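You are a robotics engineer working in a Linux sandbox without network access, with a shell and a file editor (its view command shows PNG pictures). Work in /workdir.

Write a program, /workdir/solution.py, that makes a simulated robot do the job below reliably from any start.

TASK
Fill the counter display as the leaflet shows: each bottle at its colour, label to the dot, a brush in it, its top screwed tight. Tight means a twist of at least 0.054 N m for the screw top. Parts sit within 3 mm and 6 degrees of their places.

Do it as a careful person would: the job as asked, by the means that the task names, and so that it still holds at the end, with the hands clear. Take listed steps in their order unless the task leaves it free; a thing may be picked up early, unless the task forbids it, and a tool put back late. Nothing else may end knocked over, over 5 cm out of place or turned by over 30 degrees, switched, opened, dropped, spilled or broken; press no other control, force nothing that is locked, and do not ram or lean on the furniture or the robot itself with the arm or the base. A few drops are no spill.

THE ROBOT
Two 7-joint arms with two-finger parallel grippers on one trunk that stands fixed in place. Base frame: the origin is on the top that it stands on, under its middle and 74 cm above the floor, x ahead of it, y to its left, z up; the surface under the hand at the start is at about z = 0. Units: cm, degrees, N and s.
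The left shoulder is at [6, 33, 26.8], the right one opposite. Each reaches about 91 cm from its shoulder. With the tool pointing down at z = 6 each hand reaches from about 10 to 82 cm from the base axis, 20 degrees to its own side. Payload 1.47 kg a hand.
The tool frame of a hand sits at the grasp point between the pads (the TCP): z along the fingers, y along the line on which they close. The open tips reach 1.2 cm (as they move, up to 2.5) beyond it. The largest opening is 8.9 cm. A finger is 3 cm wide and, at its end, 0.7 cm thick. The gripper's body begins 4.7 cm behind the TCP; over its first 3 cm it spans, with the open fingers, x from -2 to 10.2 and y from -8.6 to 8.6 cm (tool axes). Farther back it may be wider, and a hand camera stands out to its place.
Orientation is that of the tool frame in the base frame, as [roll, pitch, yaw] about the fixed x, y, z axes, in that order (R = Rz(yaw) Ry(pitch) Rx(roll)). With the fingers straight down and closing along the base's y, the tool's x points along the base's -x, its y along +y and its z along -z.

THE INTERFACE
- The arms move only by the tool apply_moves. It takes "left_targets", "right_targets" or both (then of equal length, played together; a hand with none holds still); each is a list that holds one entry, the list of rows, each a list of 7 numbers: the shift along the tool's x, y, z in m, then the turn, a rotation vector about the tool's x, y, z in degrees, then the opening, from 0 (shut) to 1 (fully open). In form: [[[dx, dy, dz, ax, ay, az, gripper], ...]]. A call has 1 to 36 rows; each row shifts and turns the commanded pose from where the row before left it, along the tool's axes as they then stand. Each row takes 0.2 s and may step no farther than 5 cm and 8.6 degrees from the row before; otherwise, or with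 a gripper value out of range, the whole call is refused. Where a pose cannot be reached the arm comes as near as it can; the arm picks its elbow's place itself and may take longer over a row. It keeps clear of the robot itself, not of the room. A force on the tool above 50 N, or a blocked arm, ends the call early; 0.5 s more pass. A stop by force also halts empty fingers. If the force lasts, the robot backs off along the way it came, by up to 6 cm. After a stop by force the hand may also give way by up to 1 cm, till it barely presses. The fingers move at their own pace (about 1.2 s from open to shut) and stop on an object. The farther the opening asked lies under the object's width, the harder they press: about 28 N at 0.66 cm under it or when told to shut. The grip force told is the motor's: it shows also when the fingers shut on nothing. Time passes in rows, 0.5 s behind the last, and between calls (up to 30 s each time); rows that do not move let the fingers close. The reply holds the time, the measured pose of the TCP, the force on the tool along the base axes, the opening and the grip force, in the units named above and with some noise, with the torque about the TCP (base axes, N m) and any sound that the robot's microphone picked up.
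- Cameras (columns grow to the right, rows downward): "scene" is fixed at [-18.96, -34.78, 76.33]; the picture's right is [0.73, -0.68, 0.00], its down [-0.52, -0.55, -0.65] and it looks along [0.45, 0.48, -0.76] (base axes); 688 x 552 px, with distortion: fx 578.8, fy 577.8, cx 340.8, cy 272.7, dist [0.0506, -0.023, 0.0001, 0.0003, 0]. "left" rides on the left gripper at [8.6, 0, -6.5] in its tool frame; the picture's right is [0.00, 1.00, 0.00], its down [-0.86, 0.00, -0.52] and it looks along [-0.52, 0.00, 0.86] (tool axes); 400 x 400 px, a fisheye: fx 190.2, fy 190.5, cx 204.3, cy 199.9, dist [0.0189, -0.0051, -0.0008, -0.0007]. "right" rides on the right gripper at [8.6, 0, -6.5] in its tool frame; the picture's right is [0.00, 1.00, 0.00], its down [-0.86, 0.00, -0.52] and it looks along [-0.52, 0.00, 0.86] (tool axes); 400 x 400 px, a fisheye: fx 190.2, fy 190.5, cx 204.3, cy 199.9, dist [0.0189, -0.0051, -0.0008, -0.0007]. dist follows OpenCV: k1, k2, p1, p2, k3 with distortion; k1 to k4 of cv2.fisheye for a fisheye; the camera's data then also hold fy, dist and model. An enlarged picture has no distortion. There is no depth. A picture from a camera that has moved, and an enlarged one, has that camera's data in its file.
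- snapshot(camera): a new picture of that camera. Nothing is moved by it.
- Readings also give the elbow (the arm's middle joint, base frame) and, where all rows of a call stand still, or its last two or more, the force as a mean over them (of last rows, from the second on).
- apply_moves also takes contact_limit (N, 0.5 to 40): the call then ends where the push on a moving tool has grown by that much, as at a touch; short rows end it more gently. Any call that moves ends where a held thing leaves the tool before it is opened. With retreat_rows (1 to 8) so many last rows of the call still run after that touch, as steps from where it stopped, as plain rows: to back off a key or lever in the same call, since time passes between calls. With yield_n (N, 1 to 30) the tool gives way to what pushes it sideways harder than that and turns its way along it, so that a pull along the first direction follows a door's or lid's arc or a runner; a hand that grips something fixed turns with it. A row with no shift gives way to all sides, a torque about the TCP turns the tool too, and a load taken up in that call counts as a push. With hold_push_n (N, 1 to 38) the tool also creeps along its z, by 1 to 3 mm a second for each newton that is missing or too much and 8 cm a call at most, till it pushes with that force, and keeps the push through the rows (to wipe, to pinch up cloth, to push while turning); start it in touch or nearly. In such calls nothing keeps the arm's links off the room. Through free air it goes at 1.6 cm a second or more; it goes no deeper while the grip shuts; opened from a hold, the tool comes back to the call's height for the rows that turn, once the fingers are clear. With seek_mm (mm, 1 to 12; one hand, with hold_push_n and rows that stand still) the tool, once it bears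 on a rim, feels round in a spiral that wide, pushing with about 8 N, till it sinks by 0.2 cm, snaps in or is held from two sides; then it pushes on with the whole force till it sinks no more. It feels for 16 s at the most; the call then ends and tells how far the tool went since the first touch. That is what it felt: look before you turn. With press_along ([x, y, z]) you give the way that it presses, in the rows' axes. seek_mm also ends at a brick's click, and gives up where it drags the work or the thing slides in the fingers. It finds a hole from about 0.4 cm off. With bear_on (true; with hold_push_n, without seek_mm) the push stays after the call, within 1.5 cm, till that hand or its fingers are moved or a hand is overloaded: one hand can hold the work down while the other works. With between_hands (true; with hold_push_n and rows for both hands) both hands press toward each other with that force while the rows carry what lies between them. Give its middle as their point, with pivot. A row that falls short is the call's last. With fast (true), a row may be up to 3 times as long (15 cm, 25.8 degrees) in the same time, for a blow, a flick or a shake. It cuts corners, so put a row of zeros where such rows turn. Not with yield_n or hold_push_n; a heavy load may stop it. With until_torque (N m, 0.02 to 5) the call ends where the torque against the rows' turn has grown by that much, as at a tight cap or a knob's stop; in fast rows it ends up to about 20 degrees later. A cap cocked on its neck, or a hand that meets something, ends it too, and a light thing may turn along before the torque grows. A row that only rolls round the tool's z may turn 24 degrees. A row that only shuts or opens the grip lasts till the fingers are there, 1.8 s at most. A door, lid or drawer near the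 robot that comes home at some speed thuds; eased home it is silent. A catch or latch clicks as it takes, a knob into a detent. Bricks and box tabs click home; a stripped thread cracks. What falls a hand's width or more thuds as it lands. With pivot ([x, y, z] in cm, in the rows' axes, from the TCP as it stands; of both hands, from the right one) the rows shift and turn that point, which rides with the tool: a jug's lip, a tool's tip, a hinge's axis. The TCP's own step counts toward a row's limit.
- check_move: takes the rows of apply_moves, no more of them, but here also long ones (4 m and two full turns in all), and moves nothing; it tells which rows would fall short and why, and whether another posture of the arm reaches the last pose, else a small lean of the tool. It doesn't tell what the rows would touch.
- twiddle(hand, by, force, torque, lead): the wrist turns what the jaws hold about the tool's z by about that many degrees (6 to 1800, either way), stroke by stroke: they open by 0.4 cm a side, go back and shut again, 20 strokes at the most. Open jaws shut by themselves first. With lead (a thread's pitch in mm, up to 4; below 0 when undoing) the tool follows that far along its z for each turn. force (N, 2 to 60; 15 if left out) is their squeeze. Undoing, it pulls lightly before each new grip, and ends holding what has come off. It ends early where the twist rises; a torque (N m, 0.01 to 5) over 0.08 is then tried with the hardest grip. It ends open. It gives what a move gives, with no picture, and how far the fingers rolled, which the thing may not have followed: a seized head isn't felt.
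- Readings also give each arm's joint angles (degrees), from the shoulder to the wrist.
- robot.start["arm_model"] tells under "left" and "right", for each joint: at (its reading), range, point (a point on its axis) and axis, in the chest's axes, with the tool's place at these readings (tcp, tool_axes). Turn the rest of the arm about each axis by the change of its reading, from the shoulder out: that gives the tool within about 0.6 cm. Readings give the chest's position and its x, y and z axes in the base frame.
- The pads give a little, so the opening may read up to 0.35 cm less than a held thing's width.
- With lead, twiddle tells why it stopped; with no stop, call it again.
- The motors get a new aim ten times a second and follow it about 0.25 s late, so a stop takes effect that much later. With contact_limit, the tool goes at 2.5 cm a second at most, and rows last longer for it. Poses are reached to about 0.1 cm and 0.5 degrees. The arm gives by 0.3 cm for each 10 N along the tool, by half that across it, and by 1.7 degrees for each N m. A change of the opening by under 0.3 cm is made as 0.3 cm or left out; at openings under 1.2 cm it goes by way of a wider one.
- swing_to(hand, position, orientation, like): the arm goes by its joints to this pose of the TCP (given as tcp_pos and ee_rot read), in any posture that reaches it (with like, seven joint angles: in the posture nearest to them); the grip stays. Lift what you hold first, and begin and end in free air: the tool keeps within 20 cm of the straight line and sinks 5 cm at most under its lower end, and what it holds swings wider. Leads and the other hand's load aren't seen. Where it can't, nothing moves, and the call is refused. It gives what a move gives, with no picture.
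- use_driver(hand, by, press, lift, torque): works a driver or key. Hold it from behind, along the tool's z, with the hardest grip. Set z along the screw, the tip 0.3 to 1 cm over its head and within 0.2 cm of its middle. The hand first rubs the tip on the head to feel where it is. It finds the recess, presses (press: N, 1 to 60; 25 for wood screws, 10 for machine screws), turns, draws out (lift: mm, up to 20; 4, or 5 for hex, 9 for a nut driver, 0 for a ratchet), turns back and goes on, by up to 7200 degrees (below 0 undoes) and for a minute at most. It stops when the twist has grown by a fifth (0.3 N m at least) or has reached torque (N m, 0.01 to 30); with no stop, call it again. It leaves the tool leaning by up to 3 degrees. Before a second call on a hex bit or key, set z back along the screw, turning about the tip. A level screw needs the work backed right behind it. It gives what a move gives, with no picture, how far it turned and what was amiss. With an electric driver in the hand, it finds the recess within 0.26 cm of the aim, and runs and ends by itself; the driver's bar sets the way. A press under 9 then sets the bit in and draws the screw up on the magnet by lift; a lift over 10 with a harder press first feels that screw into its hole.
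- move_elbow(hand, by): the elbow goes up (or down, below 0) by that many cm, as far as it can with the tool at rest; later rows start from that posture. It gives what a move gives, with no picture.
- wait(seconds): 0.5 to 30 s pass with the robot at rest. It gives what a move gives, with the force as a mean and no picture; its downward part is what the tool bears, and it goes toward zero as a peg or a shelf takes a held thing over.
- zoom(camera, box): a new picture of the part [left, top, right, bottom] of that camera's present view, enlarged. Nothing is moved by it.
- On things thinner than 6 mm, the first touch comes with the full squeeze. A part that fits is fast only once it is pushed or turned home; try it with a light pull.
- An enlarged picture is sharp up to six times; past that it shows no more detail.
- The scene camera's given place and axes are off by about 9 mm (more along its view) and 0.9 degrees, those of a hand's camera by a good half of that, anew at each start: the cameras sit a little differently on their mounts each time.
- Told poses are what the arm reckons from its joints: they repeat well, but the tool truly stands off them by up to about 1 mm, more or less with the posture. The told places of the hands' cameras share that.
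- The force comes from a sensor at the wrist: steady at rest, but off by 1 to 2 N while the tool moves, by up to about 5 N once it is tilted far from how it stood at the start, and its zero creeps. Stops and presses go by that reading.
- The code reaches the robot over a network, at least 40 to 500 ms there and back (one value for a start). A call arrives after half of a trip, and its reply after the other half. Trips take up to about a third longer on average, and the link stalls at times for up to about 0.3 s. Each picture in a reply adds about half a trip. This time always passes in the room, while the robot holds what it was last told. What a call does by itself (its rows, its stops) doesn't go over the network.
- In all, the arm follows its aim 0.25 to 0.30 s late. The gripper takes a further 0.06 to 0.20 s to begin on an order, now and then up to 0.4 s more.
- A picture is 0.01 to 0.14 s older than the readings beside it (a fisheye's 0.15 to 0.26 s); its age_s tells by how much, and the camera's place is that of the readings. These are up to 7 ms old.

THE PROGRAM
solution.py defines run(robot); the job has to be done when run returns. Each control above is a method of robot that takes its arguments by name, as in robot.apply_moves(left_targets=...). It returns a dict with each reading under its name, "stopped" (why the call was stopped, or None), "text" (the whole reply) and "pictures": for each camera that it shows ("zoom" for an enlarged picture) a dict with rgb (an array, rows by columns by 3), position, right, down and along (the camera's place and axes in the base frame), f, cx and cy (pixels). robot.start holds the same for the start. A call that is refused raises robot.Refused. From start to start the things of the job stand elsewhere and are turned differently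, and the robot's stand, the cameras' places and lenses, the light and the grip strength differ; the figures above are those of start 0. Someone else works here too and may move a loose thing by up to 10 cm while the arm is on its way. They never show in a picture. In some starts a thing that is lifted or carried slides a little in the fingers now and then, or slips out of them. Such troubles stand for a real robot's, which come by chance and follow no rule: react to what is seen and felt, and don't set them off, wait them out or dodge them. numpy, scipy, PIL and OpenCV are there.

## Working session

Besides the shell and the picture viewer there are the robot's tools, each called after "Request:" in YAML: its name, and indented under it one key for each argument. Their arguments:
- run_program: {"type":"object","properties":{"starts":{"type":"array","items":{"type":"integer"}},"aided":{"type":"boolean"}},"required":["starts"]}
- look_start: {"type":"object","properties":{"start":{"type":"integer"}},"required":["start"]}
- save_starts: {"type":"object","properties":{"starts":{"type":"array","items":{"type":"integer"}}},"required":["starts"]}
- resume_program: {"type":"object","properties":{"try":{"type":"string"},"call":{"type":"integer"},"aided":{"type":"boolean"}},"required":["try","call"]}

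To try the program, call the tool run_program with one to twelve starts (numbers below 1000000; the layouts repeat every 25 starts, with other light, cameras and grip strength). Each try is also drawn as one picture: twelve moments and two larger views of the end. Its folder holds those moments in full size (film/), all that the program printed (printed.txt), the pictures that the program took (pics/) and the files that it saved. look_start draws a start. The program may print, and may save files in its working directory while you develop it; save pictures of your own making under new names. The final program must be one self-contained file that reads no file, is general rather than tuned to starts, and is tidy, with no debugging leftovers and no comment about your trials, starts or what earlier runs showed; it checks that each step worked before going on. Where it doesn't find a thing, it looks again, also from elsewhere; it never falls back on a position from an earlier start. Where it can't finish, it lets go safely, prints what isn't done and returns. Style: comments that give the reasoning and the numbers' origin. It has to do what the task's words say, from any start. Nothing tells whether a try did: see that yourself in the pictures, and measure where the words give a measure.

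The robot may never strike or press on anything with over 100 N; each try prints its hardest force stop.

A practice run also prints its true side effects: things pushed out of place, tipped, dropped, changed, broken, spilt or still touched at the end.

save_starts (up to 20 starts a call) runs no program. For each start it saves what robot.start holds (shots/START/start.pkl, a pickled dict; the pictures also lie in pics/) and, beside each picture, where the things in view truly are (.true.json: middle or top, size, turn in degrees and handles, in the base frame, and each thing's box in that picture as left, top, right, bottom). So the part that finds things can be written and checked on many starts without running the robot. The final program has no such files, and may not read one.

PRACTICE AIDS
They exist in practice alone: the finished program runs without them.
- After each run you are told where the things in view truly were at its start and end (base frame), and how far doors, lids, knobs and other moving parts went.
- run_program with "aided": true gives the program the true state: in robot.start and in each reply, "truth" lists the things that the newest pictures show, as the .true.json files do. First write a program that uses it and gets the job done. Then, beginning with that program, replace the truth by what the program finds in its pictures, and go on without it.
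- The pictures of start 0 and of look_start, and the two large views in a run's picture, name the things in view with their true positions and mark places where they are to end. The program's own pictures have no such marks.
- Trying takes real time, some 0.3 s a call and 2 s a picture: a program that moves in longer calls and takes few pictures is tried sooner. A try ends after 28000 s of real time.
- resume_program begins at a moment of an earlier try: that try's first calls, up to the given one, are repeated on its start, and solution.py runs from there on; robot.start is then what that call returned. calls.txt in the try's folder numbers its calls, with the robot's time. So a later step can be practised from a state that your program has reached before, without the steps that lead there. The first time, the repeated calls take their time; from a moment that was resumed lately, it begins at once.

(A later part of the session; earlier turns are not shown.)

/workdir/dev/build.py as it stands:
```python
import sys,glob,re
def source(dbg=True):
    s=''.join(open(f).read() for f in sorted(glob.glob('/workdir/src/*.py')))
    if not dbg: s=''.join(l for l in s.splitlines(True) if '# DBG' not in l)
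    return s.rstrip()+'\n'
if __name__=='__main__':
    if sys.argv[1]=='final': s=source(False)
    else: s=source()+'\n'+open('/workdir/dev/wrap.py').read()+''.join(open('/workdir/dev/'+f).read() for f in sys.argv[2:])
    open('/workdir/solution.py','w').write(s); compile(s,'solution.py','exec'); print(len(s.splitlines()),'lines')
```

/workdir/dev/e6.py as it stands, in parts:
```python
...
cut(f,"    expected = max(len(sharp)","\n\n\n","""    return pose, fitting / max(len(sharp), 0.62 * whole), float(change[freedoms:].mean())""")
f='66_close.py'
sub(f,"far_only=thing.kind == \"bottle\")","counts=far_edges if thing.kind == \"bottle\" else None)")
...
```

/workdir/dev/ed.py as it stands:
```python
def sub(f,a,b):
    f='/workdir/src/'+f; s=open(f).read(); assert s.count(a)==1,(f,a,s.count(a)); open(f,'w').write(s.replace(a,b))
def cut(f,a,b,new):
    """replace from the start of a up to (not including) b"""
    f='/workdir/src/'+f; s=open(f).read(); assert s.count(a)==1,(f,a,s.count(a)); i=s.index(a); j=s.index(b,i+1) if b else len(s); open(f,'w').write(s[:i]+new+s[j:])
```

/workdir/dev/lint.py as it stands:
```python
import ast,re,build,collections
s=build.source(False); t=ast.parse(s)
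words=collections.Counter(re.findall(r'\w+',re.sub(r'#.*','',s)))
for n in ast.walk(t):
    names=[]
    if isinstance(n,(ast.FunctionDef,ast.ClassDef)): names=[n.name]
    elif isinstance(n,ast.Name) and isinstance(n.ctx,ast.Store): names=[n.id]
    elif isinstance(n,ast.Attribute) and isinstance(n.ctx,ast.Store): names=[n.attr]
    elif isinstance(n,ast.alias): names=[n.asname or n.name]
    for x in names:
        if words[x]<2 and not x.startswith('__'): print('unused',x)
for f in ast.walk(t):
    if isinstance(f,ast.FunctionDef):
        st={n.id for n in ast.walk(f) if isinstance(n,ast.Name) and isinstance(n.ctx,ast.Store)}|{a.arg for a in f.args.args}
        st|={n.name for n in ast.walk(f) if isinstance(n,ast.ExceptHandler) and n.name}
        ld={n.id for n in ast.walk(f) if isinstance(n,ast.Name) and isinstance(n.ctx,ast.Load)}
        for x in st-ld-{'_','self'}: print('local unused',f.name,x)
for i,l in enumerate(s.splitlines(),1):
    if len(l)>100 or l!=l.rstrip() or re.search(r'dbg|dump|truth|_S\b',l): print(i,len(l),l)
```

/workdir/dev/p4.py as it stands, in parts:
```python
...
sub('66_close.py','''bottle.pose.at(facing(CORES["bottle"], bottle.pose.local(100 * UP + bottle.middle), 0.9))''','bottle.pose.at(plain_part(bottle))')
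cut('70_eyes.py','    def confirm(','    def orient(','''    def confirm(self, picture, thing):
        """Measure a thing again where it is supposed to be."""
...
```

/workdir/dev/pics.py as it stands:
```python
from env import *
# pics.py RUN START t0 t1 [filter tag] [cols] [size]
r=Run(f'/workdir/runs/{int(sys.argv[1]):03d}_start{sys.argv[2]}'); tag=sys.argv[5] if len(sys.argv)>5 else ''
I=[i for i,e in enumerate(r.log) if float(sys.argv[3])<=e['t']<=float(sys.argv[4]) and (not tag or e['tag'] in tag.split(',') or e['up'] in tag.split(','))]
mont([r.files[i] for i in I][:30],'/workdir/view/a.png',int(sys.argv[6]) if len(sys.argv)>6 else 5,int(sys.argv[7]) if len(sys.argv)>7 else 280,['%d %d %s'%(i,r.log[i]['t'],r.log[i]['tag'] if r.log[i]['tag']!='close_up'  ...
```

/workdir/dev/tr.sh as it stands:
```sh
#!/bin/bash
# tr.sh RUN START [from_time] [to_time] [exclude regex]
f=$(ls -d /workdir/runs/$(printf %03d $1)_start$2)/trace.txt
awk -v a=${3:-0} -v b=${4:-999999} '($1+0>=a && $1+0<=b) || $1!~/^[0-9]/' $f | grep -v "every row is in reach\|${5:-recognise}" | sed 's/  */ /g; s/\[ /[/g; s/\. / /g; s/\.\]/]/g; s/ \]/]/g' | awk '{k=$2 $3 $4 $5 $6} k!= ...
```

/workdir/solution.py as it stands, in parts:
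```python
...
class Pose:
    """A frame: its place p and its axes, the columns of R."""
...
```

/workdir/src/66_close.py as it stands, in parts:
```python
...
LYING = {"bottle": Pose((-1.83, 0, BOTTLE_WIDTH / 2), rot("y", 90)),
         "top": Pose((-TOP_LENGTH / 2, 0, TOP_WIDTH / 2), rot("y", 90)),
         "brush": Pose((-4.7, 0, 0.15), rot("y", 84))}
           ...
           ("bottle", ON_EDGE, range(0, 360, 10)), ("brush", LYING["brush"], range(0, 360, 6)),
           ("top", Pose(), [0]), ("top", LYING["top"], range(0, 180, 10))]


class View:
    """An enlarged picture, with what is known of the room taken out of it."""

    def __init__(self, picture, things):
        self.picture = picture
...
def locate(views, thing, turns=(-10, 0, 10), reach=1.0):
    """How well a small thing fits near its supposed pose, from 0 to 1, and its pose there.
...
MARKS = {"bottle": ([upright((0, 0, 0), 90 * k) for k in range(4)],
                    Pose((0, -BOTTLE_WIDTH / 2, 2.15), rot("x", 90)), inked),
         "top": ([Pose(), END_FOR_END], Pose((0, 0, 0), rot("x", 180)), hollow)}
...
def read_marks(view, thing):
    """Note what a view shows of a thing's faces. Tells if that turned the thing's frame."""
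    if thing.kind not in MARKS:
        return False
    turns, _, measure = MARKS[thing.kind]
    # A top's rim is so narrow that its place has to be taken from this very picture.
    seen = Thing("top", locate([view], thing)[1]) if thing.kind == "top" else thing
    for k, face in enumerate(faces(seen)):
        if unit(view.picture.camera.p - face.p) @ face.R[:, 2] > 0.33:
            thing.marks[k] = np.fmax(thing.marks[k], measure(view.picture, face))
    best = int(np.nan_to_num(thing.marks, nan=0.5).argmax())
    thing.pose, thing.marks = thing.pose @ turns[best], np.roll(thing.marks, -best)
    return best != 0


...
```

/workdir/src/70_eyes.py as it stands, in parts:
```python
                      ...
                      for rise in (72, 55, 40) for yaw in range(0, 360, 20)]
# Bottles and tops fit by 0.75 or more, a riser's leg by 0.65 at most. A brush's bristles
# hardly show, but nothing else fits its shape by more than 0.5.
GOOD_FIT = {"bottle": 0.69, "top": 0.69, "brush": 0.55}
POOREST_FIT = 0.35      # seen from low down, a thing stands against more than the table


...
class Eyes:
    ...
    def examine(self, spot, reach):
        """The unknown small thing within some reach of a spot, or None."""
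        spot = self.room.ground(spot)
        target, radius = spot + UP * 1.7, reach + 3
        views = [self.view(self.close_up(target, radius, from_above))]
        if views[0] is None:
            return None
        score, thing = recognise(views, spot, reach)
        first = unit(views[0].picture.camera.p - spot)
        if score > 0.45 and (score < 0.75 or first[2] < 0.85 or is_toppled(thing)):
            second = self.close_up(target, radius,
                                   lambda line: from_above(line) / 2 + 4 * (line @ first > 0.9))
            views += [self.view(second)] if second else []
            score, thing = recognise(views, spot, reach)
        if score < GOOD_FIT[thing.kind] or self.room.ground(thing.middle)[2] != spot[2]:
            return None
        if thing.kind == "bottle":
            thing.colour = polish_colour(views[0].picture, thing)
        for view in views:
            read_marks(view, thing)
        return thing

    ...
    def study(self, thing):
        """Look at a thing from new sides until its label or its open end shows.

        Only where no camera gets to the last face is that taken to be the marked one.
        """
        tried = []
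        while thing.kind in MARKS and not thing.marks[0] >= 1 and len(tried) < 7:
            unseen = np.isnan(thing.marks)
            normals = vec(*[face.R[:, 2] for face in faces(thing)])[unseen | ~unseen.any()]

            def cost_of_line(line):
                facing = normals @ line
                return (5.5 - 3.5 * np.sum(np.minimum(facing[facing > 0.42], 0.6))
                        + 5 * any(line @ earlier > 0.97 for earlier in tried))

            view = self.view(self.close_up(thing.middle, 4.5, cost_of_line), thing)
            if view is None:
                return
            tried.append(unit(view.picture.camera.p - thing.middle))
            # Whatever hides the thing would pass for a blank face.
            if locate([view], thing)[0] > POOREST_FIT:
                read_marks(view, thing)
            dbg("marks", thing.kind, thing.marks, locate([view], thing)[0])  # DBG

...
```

```bash
cd /workdir/dev; cat > e1.py <<'EOF'
from ed import *
sub('70_eyes.py','''            if locate([view], thing)[0] > POOREST_FIT:''','''            if locate([view], thing, [0], 0.2)[0] > POOREST_FIT:''')
sub('70_eyes.py','''thing.marks, locate([view], thing)[0])''','''thing.marks, locate([view], thing, [0], 0.2)[0])''')
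EOF
python3 e1.py; cat troubles.sh; W=170 ./tr.sh 67 435 480 830 | head -90; grep -n "TROUBLE" ../runs/064_start435/trace.txt
```

```text
#!/bin/bash
for d in /workdir/runs/$(printf %03d $1)_start*; do echo "== ${d##*start}: $(grep TROUBLE $d/trace.txt | sed "s/TROUBLE //; s/isn't where it was/MISSING/; s/the //g; s/there is //; s/would fall short from this posture/SHORT/" | awk '{t=$1; $1=""; if($0!=p){printf "%s%s;",t,$0} else printf "%s,",t; p=$0}' | cut -c1-${W:-420})"; done
494 marks bottle [nan nan 0.09 nan] 0.76
501 marks bottle [nan 0.06 0.09 nan] 0.84
507 marks bottle [2.81 nan 0.06 0.09] 0.88
507 plan stand 2.3
507 TAKE bottle 1 [7.65 -21.03 1.85] left lean 15.0 [36 16 51 131 -25 26 -166]
514 confirm bottle 0.69 [0.04 -0.05 0] 0.24 0.72
520 gripped bottle left 2.79 [0.02 -0.03 0.02]
521 PUT stand 2.3 [34 12 0] [16 -22 28 162 0 27 -136]
525 TEXT swing_to ['stopped (left hand): the held thing left the tool; the commanded pose is now the measured one']
525 TROUBLE a bottle isn't where it was
534 found bottle [32.34 -5.5 1.4] 0.0 (array([-0.04, -0.6 , -0]), -108.0, 90)
540 marks bottle [2.63 nan nan 0.05] 0.86
540 plan shift 2.3
540 TAKE bottle 1 [32.34 -5.5 1.4] left lean 90.0 [56 11 0 127 -0 42 48]
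550 confirm bottle 0.32 [0.2 -0.17 0] 4.63 0.86
550 TROUBLE a bottle isn't where it was
560 found bottle [32.48 -5.54 1.4] 0.0 (array([-0.18, -0.56, -0]), -108.0, 90)
571 marks bottle [2.68 nan nan nan] 0.85
571 plan home 2.3
571 TAKE bottle 5 [19.48 -34.74 1.85] left lean 0.03 [79 53 -0 57 0 70 107]
576 confirm bottle 0.85 [0.08 -0.2 0] 0.4 0.87
582 gripped bottle left 2.79 [0.03 0.02 -0.01]
584 PUT home 2.3 [19.21 -3.53 1.2] [70 -6 -0 143 -0 43 -108]
594 dots [3, 4, 5] [0.02 0.02 0] 0.04
602 feel bottle -0.02
606 DONE bottle 3 (array([0.01, 0.01, 0.65]), -89.0, 0)
616 marks bottle [nan nan nan 0.05] 0.86
619 marks bottle [nan nan 0.05 0.12] 0.89
623 marks bottle [nan 0.05 0.12 0.07] 0.79
630 marks bottle [2.69 0.05 0.12 0.07] 0.85
630 plan home 2.3
630 TAKE bottle 2 [36.76 40.17 1.85] left lean 0.03 [-13 -19 0 157 0 42 -155]
635 confirm bottle 0.87 [-0.11 -0.06 0] 2.05 0.87
641 gripped bottle left 2.79 [0.02 0.02 -0.07]
642 PUT home 2.3 [18.82 11.48 1.2] [59 -37 0 168 0 50 -119]
648 dots [0, 1, 2, 3] [0 -0.03 0] 0.01
657 feel bottle -0.01
660 DONE bottle 4 (array([-0.05, -0.09, 0.65]), -88.0, 0)
663 marks bottle [nan nan nan 0.04] 0.8
670 marks bottle [nan nan 0.08 0.04] 0.8
675 marks bottle [2.52 nan 0.08 0.04] 0.74
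675 plan home 2.3
675 TAKE bottle 4 [42.61 42.04 1.85] left lean 15.0 [-13 -20 1 164 -9 22 -159]
681 confirm bottle 0.69 [-0.05 0.02 0] 1.03 0.71
687 gripped bottle left 2.79 [-0.06 -0.02 -0.01]
689 PUT home 2.3 [19.1 1.49 1.2] [69 -26 -5 165 9 27 149]
701 dots [3, 4, 5] [-0.02 0.01 0] 0.04
709 feel bottle 0.0
713 DONE bottle 5 (array([0.01, 0.03, 0.65]), -89.0, 0)
721 marks bottle [2.58 nan nan 0.05] 0.86
721 plan shift 2.3
721 TAKE bottle 1 [32.48 -5.54 1.4] left lean 90.0 [56 11 -0 126 0 43 48]
730 confirm bottle 0.26 [0.04 -0.07 0] 4.47 0.86
730 turned otherwise
730 plan shift 2.3
730 TAKE bottle 1 [32.48 -5.54 1.4] left lean 90.0 [56 11 -0 126 0 43 48]
735 confirm bottle 0.26 [0.04 -0.11 0] 4.61 0.86
735 TROUBLE a bottle isn't where it was
744 found bottle [32.41 -5.54 1.4] 0.0 (array([-0.11, -0.56, -0]), -108.0, 90)
751 marks bottle [2.67 nan nan 0.05] 0.86
751 plan shift 2.3
751 TAKE bottle 1 [32.41 -5.54 1.4] right lean 90.0 [46 -5 -0 147 0 39 54]
770 confirm bottle 0.23 [-0.42 0.14 0] 4.19 0.85
770 turned otherwise
770 plan shift 2.3
770 TAKE bottle 1 [32.41 -5.54 1.4] right lean 90.0 [46 -5 -0 147 0 39 54]
775 confirm bottle 0.23 [-0.42 0.14 0] 4.24 0.85
775 TROUBLE a bottle isn't where it was
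782 found bottle [32.37 -5.46 1.4] 0.0 (array([-0.07, -0.64, -0]), -108.0, 90)
787 marks bottle [2.45 nan nan 0.05] 0.86
787 plan shift 2.3
787 TAKE bottle 1 [32.37 -5.46 1.4] right lean 90.0 [43 -11 14 157 -42 31 102]
799 confirm bottle 0.83 [0.04 -0.14 0] 0.52 0.99
806 gripped bottle right 4.87 [0.03 -0.04 -0.08]
807 PUT shift 2.3 [34.27 13.81 1.4] [73 17 -9 121 -35 40 100]
819 set down bottle 0.01 [0 0.4 0.5]
822 plan stand 2.3
822 TAKE bottle 1 [34 11.98 1.4] left lean 58.0 [59 14 -3 125 -22 68 -29]
96:595 TROUBLE a bottle isn't where it was
```

```bash
cd /workdir/dev; python3 pics.py 67 435 530 800 take,examine 6 230
```

```text
(no output)
```

View /workdir/view/a.png

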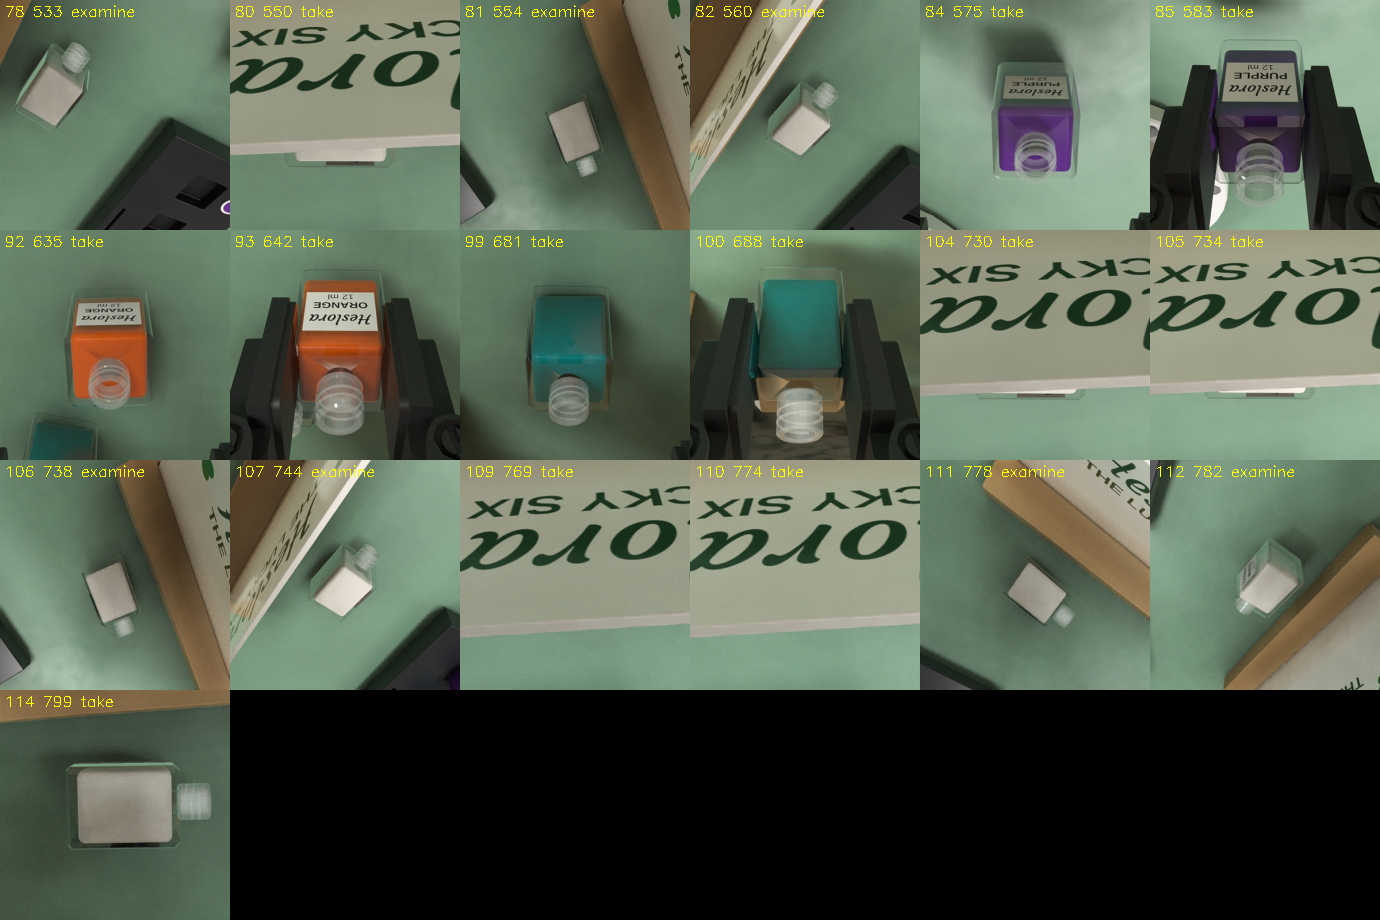

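```bash
cd /workdir/dev; cat > e1.py <<'EOF'
from ed import *
sub('70_eyes.py','''            # Whatever hides the thing would pass for a blank face.
            if locate([view], thing, [0], 0.2)[0] > POOREST_FIT:
                read_marks(view, thing)
''','''            read_marks(view, thing)
''')
sub('70_eyes.py','''# Bottles and tops fit by 0.75 or more, a riser's leg by 0.65 at most. A brush's bristles
# hardly show, but nothing else fits its shape by more than 0.5.
GOOD_FIT = {"bottle": 0.69, "top": 0.69, "brush": 0.55}
POOREST_FIT = 0.35      # seen from low down, a thing stands against more than the table
''','')
sub('66_close.py','''           ("top", Pose(), [0]), ("top", LYING["top"], range(0, 180, 10))]
''','''           ("top", Pose(), [0]), ("top", LYING["top"], range(0, 180, 10))]

# Bottles and tops fit by 0.75 or more, a riser's leg by 0.65 at most. A brush's bristles
# hardly show, but nothing else fits its shape by more than 0.5.
GOOD_FIT = {"bottle": 0.69, "top": 0.69, "brush": 0.55}
POOREST_FIT = 0.35      # seen from low down, a thing stands against more than the table
''')
sub('66_close.py','''    if thing.kind not in MARKS:
        return False
''','''    # Whatever hides the thing would pass for a blank face, or its print for a label.
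    if thing.kind not in MARKS or locate([view], thing, [0], 0.2)[0] < POOREST_FIT:
        return False
''')
EOF
python3 e1.py; python3 build.py final; python3 lint.py; cp -r ../src ../src_bak14; cp ../solution.py final_068.py; sed -n '/^SIGHT_LINES/,/^def from_above/p' ../solution.py
```

```text
3115 lines
unused run
SIGHT_LINES = [UP] + [level(yaw) * np.cos(np.radians(rise)) + UP * np.sin(np.radians(rise))
                      for rise in (72, 55, 40) for yaw in range(0, 360, 20)]


def from_above(line):
```

Request:
run_program:
  starts: [500,501,502,503,504,505,506,507,508,509,510,511]

```text
start 500: the program ran to its end; ended at 2003 s after 1225 calls; force stops 0; side effects: none; picture: runs/068_start500/film.png
truly, at the start (base frame, cm): counter display middle [27.3, 20.8, 1.1], turned -135.0 degrees; square bottle middle [25.1, 67.1, 2.5], turned -108.0 degrees; bottle brush insert middle [19.5, -2.2, 3.4], turned -57.0 degrees; square bottle middle [0.5, -14.2, 2.5], turned -24.0 degrees; bottle brush insert middle [21.4, -5.2, 3.4], turned -57.0 degrees; square bottle middle [38.0, 52.0, 2.5], turned -110.0 degrees; bottle brush insert middle [23.3, -8.1, 3.4], turned -57.0 degrees; square bottle middle [11.9, 56.5, 2.5], turned -119.0 degrees; bottle brush insert middle [22.9, -0.1, 3.4], turned -57.0 degrees; square bottle middle [43.8, 57.1, 2.5], turned 94.0 degrees; bottle brush insert middle [24.7, -3.0, 3.4], turned -57.0 degrees; square bottle middle [17.6, -14.8, 2.5], turned -111.0 degrees; bottle brush insert middle [26.6, -6.0, 3.4], turned -57.0 degrees; header card middle [37.8, -7.3, 6.1], turned -87.0 degrees; screw top middle [13.1, 43.3, 1.7], turned -76.0 degrees; screw top middle [21.2, 50.8, 1.0], turned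 136.0 degrees
truly, at the end (base frame, cm): counter display middle [26.7, 20.7, 1.1], turned -134.0 degrees; square bottle middle [35.5, 29.6, 3.7], turned -134.0 degrees; square bottle middle [32.0, 26.1, 3.7], turned -134.0 degrees; square bottle middle [28.5, 22.5, 3.7], turned -134.0 degrees; square bottle middle [25.0, 18.9, 3.7], turned -134.0 degrees; square bottle middle [21.5, 15.3, 3.7], turned -133.0 degrees; square bottle middle [18.0, 11.8, 3.7], turned -134.0 degrees; header card middle [29.7, 17.7, 6.3], turned -134.0 degrees; screw top middle [25.0, 18.9, 6.7], turned -142.0 degrees; screw top middle [18.0, 11.8, 6.7], turned -44.0 degrees; screw top middle [35.5, 29.6, 6.7], turned 114.0 degrees; screw top middle [28.5, 22.5, 6.7], turned -80.0 degrees; screw top middle [32.0, 26.1, 6.7], turned -81.0 degrees; screw top middle [21.5, 15.3, 6.7], turned -78.0 degrees
The display is filled.

start 501: the program ran to its end; ended at 1849 s after 1001 calls; force stops 0; side effects: none; picture: runs/068_start501/film.png
truly, at the start (base frame, cm): counter display middle [21.3, -11.2, 1.1], turned -87.0 degrees; square bottle middle [19.5, 35.4, 2.5], turned 161.0 degrees; bottle brush insert middle [22.4, -32.7, 3.4], turned -112.0 degrees; square bottle middle [6.2, -50.0, 2.5], turned -22.0 degrees; bottle brush insert middle [21.1, -35.9, 3.4], turned -112.0 degrees; square bottle middle [42.1, 22.1, 2.5], turned -44.0 degrees; bottle brush insert middle [19.7, -39.1, 3.4], turned -112.0 degrees; square bottle middle [32.2, 10.1, 2.5], turned -79.0 degrees; bottle brush insert middle [26.1, -34.2, 3.4], turned -112.0 degrees; square bottle middle [24.3, 26.1, 2.5], turned 70.0 degrees; bottle brush insert middle [24.8, -37.4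, 3.4], turned -112.0 degrees; square bottle middle [13.9, -47.9, 2.5], turned -60.0 degrees; bottle brush insert middle [23.4, -40.7, 3.4], turned -112.0 degrees; header card middle [34.8, -30.8, 6.1], turned -87.0 degrees; screw top middle [6.4, 6.4, 1.0], turned 139.0 degrees; screw top middle [12.1, 17.4, 1.0], turned 133.0 degrees
truly, at the end (base frame, cm): counter display middle [21.3, -11.2, 1.1], turned -87.0 degrees; square bottle middle [20.8, 1.3, 3.7], turned -87.0 degrees; square bottle middle [21.0, -3.7, 3.7], turned -87.0 degrees; square bottle middle [21.2, -8.7, 3.7], turned -87.0 degrees; square bottle middle [21.4, -13.7, 3.7], turned -87.0 degrees; square bottle middle [21.6, -18.7, 3.7], turned -87.0 degrees; square bottle middle [21.9, -23.7, 3.7], turned -87.0 degrees; header card middle [25.5, -11.0, 6.3], turned -87.0 degrees; screw top middle [21.2, -8.7, 6.7], turned -161.0 degrees; screw top middle [21.6, -18.7, 6.7], turned -57.0 degrees; screw top middle [21.0, -3.7, 6.7], turned 67.0 degrees; screw top middle [21.9, -23.7, 6.7], turned -155.0 degrees; screw top middle [21.4, -13.7, 6.7], turned -56.0 degrees; screw top middle [20.8, 1.3, 6.7], turned 70.0 degrees
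The display is filled.

start 502: the program ran to its end; ended at 1770 s after 965 calls; force stops 0; side effects: none; picture: runs/068_start502/film.png
truly, at the start (base frame, cm): counter display middle [24.6, -21.1, 1.1], turned -89.0 degrees; square bottle middle [15.9, 20.7, 2.5], turned 162.0 degrees; bottle brush insert middle [14.3, -43.1, 3.4], turned -76.0 degrees; square bottle middle [7.1, -52.6, 2.5], turned -124.0 degrees; bottle brush insert middle [15.2, -46.5, 3.4], turned -76.0 degrees; square bottle middle [26.2, 15.1, 2.5], turned -7.0 degrees; bottle brush insert middle [16.0, -49.9, 3.4], turned -76.0 degrees; square bottle middle [11.6, 2.9, 2.5], turned -1.0 degrees; bottle brush insert middle [18.2, -42.1, 3.4], turned -76.0 degrees; square bottle middle [38.6, 12.0, 2.5], turned -97.0 degrees; bottle brush insert middle [19.1, -45.5, 3.4], turned -76.0 degrees; square bottle middle [27.5, -63.3, 2.5], turned -164.0 degrees; bottle brush insert middle [19.9, -48.9, 3.4], turned -76.0 degrees; header card middle [37.0, -44.3, 6.1], turned -86.0 degrees; screw top middle [5.5, -10.0, 1.0], turned -164.0 degrees; screw top middle [19.5, 6.4, 1.0], turned 143.0 degrees
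truly, at the end (base frame, cm): counter display middle [24.6, -21.0, 1.1], turned -89.0 degrees; square bottle middle [24.5, -8.6, 3.7], turned -89.0 degrees; square bottle middle [24.5, -13.5, 3.7], turned -89.0 degrees; square bottle middle [24.6, -18.5, 3.7], turned -89.0 degrees; square bottle middle [24.6, -23.5, 3.7], turned -89.0 degrees; square bottle middle [24.6, -28.6, 3.7], turned -89.0 degrees; square bottle middle [24.7, -33.6, 3.7], turned -88.0 degrees; header card middle [28.8, -21.0, 6.3], turned -90.0 degrees; screw top middle [24.6, -18.5, 6.7], turned 99.0 degrees; screw top middle [24.6, -23.5, 6.7], turned -84.0 degrees; screw top middle [24.5, -13.5, 6.7], turned 97.0 degrees; screw top middle [24.6, -28.6, 6.7], turned -86.0 degrees; screw top middle [24.5, -8.6, 6.7], turned 96.0 degrees; screw top middle [24.7, -33.6, 6.7], turned -82.0 degrees
The display is filled.

start 503: the program ran to its end; ended at 1741 s after 1028 calls; force stops 0; side effects: none; picture: runs/068_start503/film.png
truly, at the start (base frame, cm): counter display middle [23.5, -21.4, 1.1], turned 91.0 degrees; square bottle middle [6.8, 11.8, 2.5], turned -62.0 degrees; bottle brush insert middle [20.5, -41.5, 3.4], turned -90.0 degrees; square bottle middle [10.8, -45.5, 2.5], turned 82.0 degrees; bottle brush insert middle [20.5, -45.0, 3.4], turned -90.0 degrees; square bottle middle [38.3, -1.0, 2.5], turned 34.0 degrees; bottle brush insert middle [20.5, -48.5, 3.4], turned -90.0 degrees; square bottle middle [13.7, 15.0, 2.5], turned 54.0 degrees; bottle brush insert middle [24.5, -41.5, 3.4], turned -90.0 degrees; square bottle middle [27.5, 20.1, 2.5], turned 130.0 degrees; bottle brush insert middle [24.5, -45.0, 3.4], turned -90.0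 degrees; square bottle middle [19.4, -62.5, 2.5], turned 165.0 degrees; bottle brush insert middle [24.5, -48.5, 3.4], turned -90.0 degrees; header card middle [36.0, -43.9, 6.1], turned -83.0 degrees; screw top middle [30.9, 4.0, 1.0], turned -94.0 degrees; screw top middle [22.4, -0.7, 1.0], turned 148.0 degrees
truly, at the end (base frame, cm): counter display middle [23.5, -21.4, 1.1], turned 91.0 degrees; square bottle middle [23.6, -33.9, 3.7], turned 92.0 degrees; bottle brush insert middle [23.6, -28.9, 4.5], turned -57.0 degrees; square bottle middle [23.6, -28.9, 3.7], turned 91.0 degrees; bottle brush insert middle [23.4, -19.0, 4.5], turned 2.0 degrees; square bottle middle [23.5, -23.9, 3.7], turned 92.0 degrees; bottle brush insert middle [23.3, -9.0, 4.5], turned 31.0 degrees; square bottle middle [23.5, -18.9, 3.7], turned 91.0 degrees; bottle brush insert middle [23.6, -33.9, 4.5], turned -89.0 degrees; square bottle middle [23.4, -14.0, 3.7], turned 92.0 degrees; bottle brush insert middle [23.5, -24.0, 4.5], turned -55.0 degrees; square bottle middle [23.3, -8.9, 3.7], turned 92.0 degrees; bottle brush insert middle [23.4, -14.0, 4.5], turned 3.0 degrees; header card middle [19.3, -21.5, 6.3], turned 90.0 degrees; screw top middle [23.5, -18.9, 6.7], turned 70.0 degrees; screw top middle [23.5, -23.9, 6.7], turned -143.0 degrees
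The display is filled.

start 504: the program ran to its end; ended at 2083 s after 1025 calls; force stops 0; side effects: none; picture: runs/068_start504/film.png
truly, at the start (base frame, cm): counter display middle [18.8, -1.0, 1.1], turned -101.0 degrees; square bottle middle [22.9, 37.4, 2.5], turned -25.0 degrees; bottle brush insert middle [18.5, -23.7, 3.4], turned -80.0 degrees; square bottle middle [12.1, -42.5, 2.5], turned -11.0 degrees; bottle brush insert middle [19.1, -27.1, 3.4], turned -80.0 degrees; square bottle middle [39.6, 20.1, 2.5], turned 2.0 degrees; bottle brush insert middle [19.7, -30.6, 3.4], turned -80.0 degrees; square bottle middle [18.5, 32.2, 2.5], turned -84.0 degrees; bottle brush insert middle [22.4, -23.0, 3.4], turned -80.0 degrees; square bottle middle [30.5, 41.6, 2.5], turned -14.0 degrees; bottle brush insert middle [23.0, -26.4, 3.4], turned -80.0 degrees; square bottle middle [31.4, -38.4, 2.5], turned -168.0 degrees; bottle brush insert middle [23.6, -29.9, 3.4], turned -80.0 degrees; header card middle [38.7, -17.8, 6.1], turned -102.0 degrees; screw top middle [21.2, 20.9, 1.7], turned -104.0 degrees; screw top middle [14.8, 23.1, 1.7], turned -96.0 degrees
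truly, at the end (base frame, cm): counter display middle [18.9, -1.0, 1.1], turned -101.0 degrees; square bottle middle [21.2, 11.3, 3.7], turned -100.0 degrees; square bottle middle [20.3, 6.4, 3.7], turned -100.0 degrees; square bottle middle [19.3, 1.5, 3.7], turned -100.0 degrees; square bottle middle [18.4, -3.4, 3.7], turned -100.0 degrees; square bottle middle [17.5, -8.3, 3.7], turned -100.0 degrees; square bottle middle [16.5, -13.3, 3.7], turned -100.0 degrees; header card middle [22.9, -1.7, 6.3], turned -101.0 degrees; screw top middle [20.3, 6.4, 6.7], turned -46.0 degrees; screw top middle [19.3, 1.5, 6.7], turned 2.0 degrees; screw top middle [18.4, -3.4, 6.7], turned -46.0 degrees; screw top middle [17.5, -8.3, 6.7], turned -26.0 degrees; screw top middle [21.2, 11.3, 6.7], turned 66.0 degrees; screw top middle [16.5, -13.3, 6.7], turned -18.0 degrees
The display is filled.

start 505: the program ran to its end; ended at 1826 s after 1064 calls; force stops 0; side effects: none; picture: runs/068_start505/film.png
truly, at the start (base frame, cm): counter display middle [16.5, 16.2, 1.1], turned 19.0 degrees; square bottle middle [4.3, 49.5, 2.5], turned 76.0 degrees; bottle brush insert middle [16.4, -7.6, 3.4], turned -96.0 degrees; square bottle middle [-5.0, -9.9, 2.5], turned 55.0 degrees; bottle brush insert middle [16.0, -11.1, 3.4], turned -96.0 degrees; square bottle middle [21.1, 48.4, 2.5], turned 55.0 degrees; bottle brush insert middle [15.7, -14.6, 3.4], turned -96.0 degrees; square bottle middle [4.4, 42.6, 2.5], turned -80.0 degrees; bottle brush insert middle [20.4, -8.0, 3.4], turned -96.0 degrees; square bottle middle [27.0, 56.4, 2.5], turned -173.0 degrees; bottle brush insert middle [20.0, -11.5, 3.4], turned -96.0 degrees; square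 bottle middle [16.2, -28.7, 2.5], turned -150.0 degrees; bottle brush insert middle [19.6, -15.0, 3.4], turned -96.0 degrees; header card middle [30.5, -11.5, 6.1], turned -71.0 degrees; screw top middle [18.1, 39.5, 1.7], turned -109.0 degrees; screw top middle [-1.9, 40.6, 1.0], turned 9.0 degrees
truly, at the end (base frame, cm): counter display middle [16.6, 16.2, 1.1], turned 19.0 degrees; square bottle middle [4.8, 12.0, 3.7], turned 20.0 degrees; bottle brush insert middle [9.5, 13.7, 4.5], turned -128.0 degrees; square bottle middle [9.5, 13.7, 3.7], turned 20.0 degrees; bottle brush insert middle [14.2, 15.3, 4.5], turned -97.0 degrees; square bottle middle [14.2, 15.3, 3.7], turned 20.0 degrees; bottle brush insert middle [23.7, 18.6, 4.5], turned -67.0 degrees; square bottle middle [18.9, 17.0, 3.7], turned 20.0 degrees; square bottle middle [23.6, 18.6, 3.7], turned 20.0 degrees; square bottle middle [28.4, 20.3, 3.7], turned 20.0 degrees; header card middle [15.2, 20.1, 6.3], turned 19.0 degrees; screw top middle [14.2, 15.3, 6.7], turned 151.0 degrees; screw top middle [18.9, 17.0, 6.7], turned 40.0 degrees; screw top middle [4.8, 12.0, 6.7], turned 163.0 degrees; screw top middle [28.4, 20.3, 6.7], turned 85.0 degrees; screw top middle [9.5, 13.7, 6.7], turned -45.0 degrees
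The display is filled.

start 506: the program ran to its end; ended at 1669 s after 955 calls; force stops 0; side effects: none; picture: runs/068_start506/film.png
truly, at the start (base frame, cm): counter display middle [15.8, -8.5, 1.1], turned -90.0 degrees; square bottle middle [36.6, 23.6, 2.5], turned 53.0 degrees; bottle brush insert middle [20.8, -28.9, 3.4], turned -95.0 degrees; square bottle middle [14.2, -44.9, 2.5], turned 100.0 degrees; bottle brush insert middle [20.5, -32.4, 3.4], turned -95.0 degrees; square bottle middle [29.6, 16.1, 2.5], turned -104.0 degrees; bottle brush insert middle [20.2, -35.9, 3.4], turned -95.0 degrees; square bottle middle [13.2, 25.0, 2.5], turned -138.0 degrees; bottle brush insert middle [24.8, -29.3, 3.4], turned -95.0 degrees; square bottle middle [29.0, 29.4, 2.5], turned 63.0 degrees; bottle brush insert middle [24.5, -32.8, 3.4], turned -95.0 degrees; square bottle middle [31.6, -42.4, 2.5], turned -114.0 degrees; bottle brush insert middle [24.2, -36.3, 3.4], turned -95.0 degrees; header card middle [35.0, -26.1, 6.1], turned -84.0 degrees; screw top middle [9.4, 13.0, 1.0], turned -80.0 degrees; screw top middle [6.1, 6.3, 1.7], turned -122.0 degrees
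truly, at the end (base frame, cm): counter display middle [15.8, -8.5, 1.1], turned -90.0 degrees; square bottle middle [15.9, 4.0, 3.7], turned -90.0 degrees; square bottle middle [15.9, -1.0, 3.7], turned -90.0 degrees; square bottle middle [15.8, -6.0, 3.7], turned -90.0 degrees; square bottle middle [15.8, -11.0, 3.7], turned -90.0 degrees; square bottle middle [15.7, -16.0, 3.7], turned -90.0 degrees; square bottle middle [15.7, -21.1, 3.7], turned -90.0 degrees; header card middle [20.2, -8.5, 6.3], turned -90.0 degrees; screw top middle [15.8, -6.0, 6.7], turned 80.0 degrees; screw top middle [15.9, 4.0, 6.7], turned -53.0 degrees; screw top middle [15.9, -1.0, 6.7], turned -108.0 degrees; screw top middle [15.7, -16.0, 6.7], turned -89.0 degrees; screw top middle [15.8, -11.0, 6.7], turned -178.0 degrees; screw top middle [15.7, -21.1, 6.7], turned -24.0 degrees
The display is filled.

start 507: the program ran to its end; ended at 1765 s after 1087 calls; force stops 0; side effects: none; picture: runs/068_start507/film.png
truly, at the start (base frame, cm): counter display middle [19.1, 8.2, 1.1], turned -88.0 degrees; square bottle middle [15.1, 57.8, 2.5], turned -122.0 degrees; bottle brush insert middle [19.7, -15.1, 3.4], turned -95.0 degrees; square bottle middle [5.2, -24.0, 2.5], turned 110.0 degrees; bottle brush insert middle [19.4, -18.6, 3.4], turned -95.0 degrees; square bottle middle [44.4, 36.7, 2.5], turned 7.0 degrees; bottle brush insert middle [19.1, -22.1, 3.4], turned -95.0 degrees; square bottle middle [19.6, 47.6, 2.5], turned -100.0 degrees; bottle brush insert middle [23.7, -15.4, 3.4], turned -95.0 degrees; square bottle middle [26.6, 55.6, 2.5], turned -54.0 degrees; bottle brush insert middle [23.4, -18.9, 3.4], turned -95.0 degrees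; square bottle middle [26.9, -33.1, 2.5], turned -34.0 degrees; bottle brush insert middle [23.1, -22.4, 3.4], turned -95.0 degrees; header card middle [32.2, -12.1, 6.1], turned -87.0 degrees; screw top middle [28.3, 24.6, 1.7], turned -72.0 degrees; screw top middle [17.1, 31.0, 1.0], turned 82.0 degrees
truly, at the end (base frame, cm): counter display middle [19.1, 8.2, 1.1], turned -88.0 degrees; square bottle middle [18.8, 20.7, 3.7], turned -88.0 degrees; bottle brush insert middle [18.8, 20.7, 4.5], turned -86.0 degrees; square bottle middle [18.9, 15.6, 3.7], turned -88.0 degrees; bottle brush insert middle [19.0, 10.7, 4.5], turned -116.0 degrees; square bottle middle [19.0, 10.7, 3.7], turned -88.0 degrees; square bottle middle [19.1, 5.7, 3.7], turned -88.0 degrees; square bottle middle [19.3, 0.7, 3.7], turned -88.0 degrees; square bottle middle [19.4, -4.3, 3.7], turned -87.0 degrees; header card middle [23.3, 8.3, 6.3], turned -88.0 degrees; screw top middle [18.8, 20.7, 6.7], turned 20.0 degrees; screw top middle [18.9, 15.6, 6.7], turned -158.0 degrees; screw top middle [19.1, 5.7, 6.7], turned -88.0 degrees; screw top middle [19.3, 0.7, 6.7], turned -77.0 degrees; screw top middle [19.0, 10.7, 6.7], turned -95.0 degrees; screw top middle [19.4, -4.3, 6.7], turned -67.0 degrees
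The display is filled.

start 508: the program ran to its end; ended at 1690 s after 993 calls; force stops 0; side effects: none; picture: runs/068_start508/film.png
truly, at the start (base frame, cm): counter display middle [25.1, 10.1, 1.1], turned -150.0 degrees; square bottle middle [16.0, 46.9, 2.5], turned 136.0 degrees; bottle brush insert middle [18.2, -16.7, 3.4], turned -58.0 degrees; square bottle middle [19.2, -38.6, 2.5], turned 120.0 degrees; bottle brush insert middle [20.1, -19.7, 3.4], turned -58.0 degrees; square bottle middle [39.6, 43.2, 2.5], turned -95.0 degrees; bottle brush insert middle [21.9, -22.6, 3.4], turned -58.0 degrees; square bottle middle [25.7, 45.0, 2.5], turned 58.0 degrees; bottle brush insert middle [21.7, -14.6, 3.4], turned -58.0 degrees; square bottle middle [34.7, 54.7, 2.5], turned 66.0 degrees; bottle brush insert middle [23.5, -17.5, 3.4], turned -58.0 degrees; square bottle middle [28.8, -29.7, 2.5], turned 146.0 degrees; bottle brush insert middle [25.3, -20.5, 3.4], turned -58.0 degrees; header card middle [37.0, -13.8, 6.1], turned -95.0 degrees; screw top middle [16.7, 37.4, 1.0], turned -14.0 degrees; screw top middle [4.1, 19.4, 1.0], turned 73.0 degrees
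truly, at the end (base frame, cm): counter display middle [25.1, 10.1, 1.1], turned -150.0 degrees; square bottle middle [35.9, 16.4, 3.7], turned -149.0 degrees; square bottle middle [31.6, 13.8, 3.7], turned -149.0 degrees; square bottle middle [27.3, 11.3, 3.7], turned -149.0 degrees; square bottle middle [22.9, 8.8, 3.7], turned -149.0 degrees; square bottle middle [18.6, 6.3, 3.7], turned -149.0 degrees; square bottle middle [14.3, 3.8, 3.7], turned -149.0 degrees; header card middle [27.3, 6.4, 6.3], turned -150.0 degrees; screw top middle [18.6, 6.3, 6.7], turned -64.0 degrees; screw top middle [35.9, 16.4, 6.7], turned -66.0 degrees; screw top middle [27.3, 11.3, 6.7], turned -29.0 degrees; screw top middle [22.9, 8.8, 6.7], turned -102.0 degrees; screw top middle [31.6, 13.8, 6.7], turned -70.0 degrees; screw top middle [14.3, 3.8, 6.7], turned -63.0 degrees
The display is filled.

start 509: the program ran to its end; ended at 252 s after 202 calls; force stops 0; side effects: none; picture: runs/068_start509/film.png
truly, at the start (base frame, cm): counter display middle [26.6, 13.7, 1.1], turned -175.0 degrees; square bottle middle [9.0, 47.4, 2.5], turned -142.0 degrees; bottle brush insert middle [17.9, -3.4, 3.4], turned -98.0 degrees; square bottle middle [8.8, -16.9, 2.5], turned 126.0 degrees; bottle brush insert middle [17.4, -6.9, 3.4], turned -98.0 degrees; square bottle middle [26.7, 54.5, 2.5], turned 155.0 degrees; bottle brush insert middle [16.9, -10.4, 3.4], turned -98.0 degrees; square bottle middle [16.1, 43.0, 2.5], turned -147.0 degrees; bottle brush insert middle [21.9, -4.0, 3.4], turned -98.0 degrees; square bottle middle [37.5, 58.7, 2.5], turned -118.0 degrees; bottle brush insert middle [21.4, -7.5, 3.4], turned -98.0 degrees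; square bottle middle [28.9, -23.4, 2.5], turned -4.0 degrees; bottle brush insert middle [20.9, -10.9, 3.4], turned -98.0 degrees; header card middle [37.7, -7.7, 6.1], turned -109.0 degrees; screw top middle [2.5, 21.8, 1.0], turned -158.0 degrees; screw top middle [34.9, 40.0, 1.0], turned -151.0 degrees
truly, at the end (base frame, cm): counter display middle [26.6, 13.7, 1.1], turned -175.0 degrees; square bottle middle [9.0, 47.4, 2.5], turned -142.0 degrees; bottle brush insert middle [17.9, -3.4, 3.4], turned -98.0 degrees; square bottle middle [8.8, -16.9, 2.5], turned 126.0 degrees; bottle brush insert middle [17.4, -6.9, 3.4], turned -98.0 degrees; bottle brush insert middle [16.9, -10.4, 3.4], turned -98.0 degrees; bottle brush insert middle [21.9, -4.0, 3.4], turned -98.0 degrees; square bottle middle [37.5, 58.7, 2.5], turned -118.0 degrees; bottle brush insert middle [21.4, -7.5, 3.4], turned -98.0 degrees; square bottle middle [28.9, -23.4, 2.5], turned -4.0 degrees; bottle brush insert middle [20.9, -10.9, 3.4], turned -98.0 degrees; header card middle [37.7, -7.7, 6.1], turned -109.0 degrees; screw top middle [2.5, 21.8, 1.0], turned -158.0 degrees; screw top middle [34.9, 40.0, 1.0], turned -151.0 degrees; screw top middle [21.6, 26.7, 1.7], turned -52.0 degrees; screw top middle [30.5, 47.1, 1.0], turned -75.0 degrees
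Not done: 6 x bottle, 6 x brush, 6 x top, 1 x card, as the right camera saw too few dots.

start 510: the program ran to its end; ended at 2028 s after 1112 calls; force stops 0; side effects: none; picture: runs/068_start510/film.png
truly, at the start (base frame, cm): counter display middle [18.9, 8.9, 1.1], turned -89.0 degrees; bottle brush insert middle [18.2, -16.1, 3.4], turned -69.0 degrees; square bottle middle [7.6, -21.1, 2.5], turned -91.0 degrees; bottle brush insert middle [19.5, -19.4, 3.4], turned -69.0 degrees; square bottle middle [36.8, 40.1, 2.5], turned -50.0 degrees; bottle brush insert middle [20.7, -22.7, 3.4], turned -69.0 degrees; square bottle middle [20.2, 39.8, 2.5], turned -147.0 degrees; bottle brush insert middle [21.9, -14.7, 3.4], turned -69.0 degrees; square bottle middle [42.7, 42.1, 2.5], turned 26.0 degrees; bottle brush insert middle [23.2, -17.9, 3.4], turned -69.0 degrees; square bottle middle [19.5, -34.9, 2.5], turned 119.0 degrees; bottle brush insert middle [24.5, -21.2, 3.4], turned -69.0 degrees; header card middle [37.7, -8.8, 6.1], turned -94.0 degrees; screw top middle [4.9, 21.4, 1.0], turned -41.0 degrees; screw top middle [19.1, 32.7, 1.0], turned -149.0 degrees; screw top middle [29.7, 28.8, 1.7], turned -57.0 degrees
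truly, at the end (base frame, cm): counter display middle [18.5, 9.5, 1.1], turned -90.0 degrees; square bottle middle [18.4, 22.1, 3.7], turned -89.0 degrees; square bottle middle [18.4, 17.0, 3.7], turned -89.0 degrees; square bottle middle [18.5, 12.0, 3.7], turned -89.0 degrees; square bottle middle [18.5, 7.0, 3.7], turned -89.0 degrees; square bottle middle [18.5, 2.0, 3.7], turned -89.0 degrees; square bottle middle [18.6, -2.9, 3.7], turned -89.0 degrees; header card middle [22.7, 9.6, 6.3], turned -90.0 degrees; screw top middle [18.5, 12.0, 6.7], turned -160.0 degrees; screw top middle [18.4, 17.0, 6.7], turned -153.0 degrees; screw top middle [18.5, 7.0, 6.7], turned -111.0 degrees; screw top middle [18.4, 22.1, 6.7], turned 36.0 degrees; screw top middle [18.5, 2.0, 6.7], turned -23.0 degrees; screw top middle [18.6, -2.9, 6.7], turned -41.0 degrees
The display is filled.

start 511: the program ran to its end; ended at 2020 s after 1152 calls; force stops 0; side effects: none; picture: runs/068_start511/film.png
truly, at the start (base frame, cm): counter display middle [20.1, 8.9, 1.1], turned -88.0 degrees; square bottle middle [15.4, 57.4, 2.5], turned -84.0 degrees; bottle brush insert middle [15.2, -13.7, 3.4], turned -81.0 degrees; square bottle middle [9.5, -22.3, 2.5], turned 25.0 degrees; bottle brush insert middle [15.8, -17.2, 3.4], turned -81.0 degrees; square bottle middle [38.9, 33.6, 2.5], turned -96.0 degrees; bottle brush insert middle [16.3, -20.6, 3.4], turned -81.0 degrees; square bottle middle [19.7, 41.3, 2.5], turned 177.0 degrees; bottle brush insert middle [19.1, -13.1, 3.4], turned -81.0 degrees; square bottle middle [33.8, 38.9, 2.5], turned 101.0 degrees; bottle brush insert middle [19.7, -16.5, 3.4], turned -81.0 degrees; square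 bottle middle [36.7, -37.1, 2.5], turned 7.0 degrees; bottle brush insert middle [20.3, -20.0, 3.4], turned -81.0 degrees; header card middle [36.1, -5.7, 6.1], turned -61.0 degrees; screw top middle [4.1, 19.7, 1.0], turned 106.0 degrees; screw top middle [15.0, 35.0, 1.0], turned 102.0 degrees
truly, at the end (base frame, cm): counter display middle [19.7, 9.2, 1.1], turned -89.0 degrees; square bottle middle [19.6, 21.6, 3.7], turned -89.0 degrees; bottle brush insert middle [19.6, 16.6, 4.5], turned -57.0 degrees; square bottle middle [19.6, 16.7, 3.7], turned -88.0 degrees; bottle brush insert middle [19.7, 6.7, 4.5], turned -117.0 degrees; square bottle middle [19.7, 11.7, 3.7], turned -88.0 degrees; bottle brush insert middle [19.9, -3.4, 4.5], turned -119.0 degrees; square bottle middle [19.8, 6.7, 3.7], turned -89.0 degrees; bottle brush insert middle [19.6, 21.6, 4.5], turned 33.0 degrees; square bottle middle [19.8, 1.7, 3.7], turned -88.0 degrees; bottle brush insert middle [19.7, 11.7, 4.5], turned -86.0 degrees; square bottle middle [19.9, -3.3, 3.7], turned -88.0 degrees; bottle brush insert middle [19.8, 1.7, 4.5], turned -118.0 degrees; header card middle [23.9, 9.3, 6.3], turned -89.0 degrees; screw top middle [19.7, 11.7, 6.7], turned 176.0 degrees; screw top middle [19.9, -3.3, 6.7], turned -75.0 degrees
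The display is filled.
```

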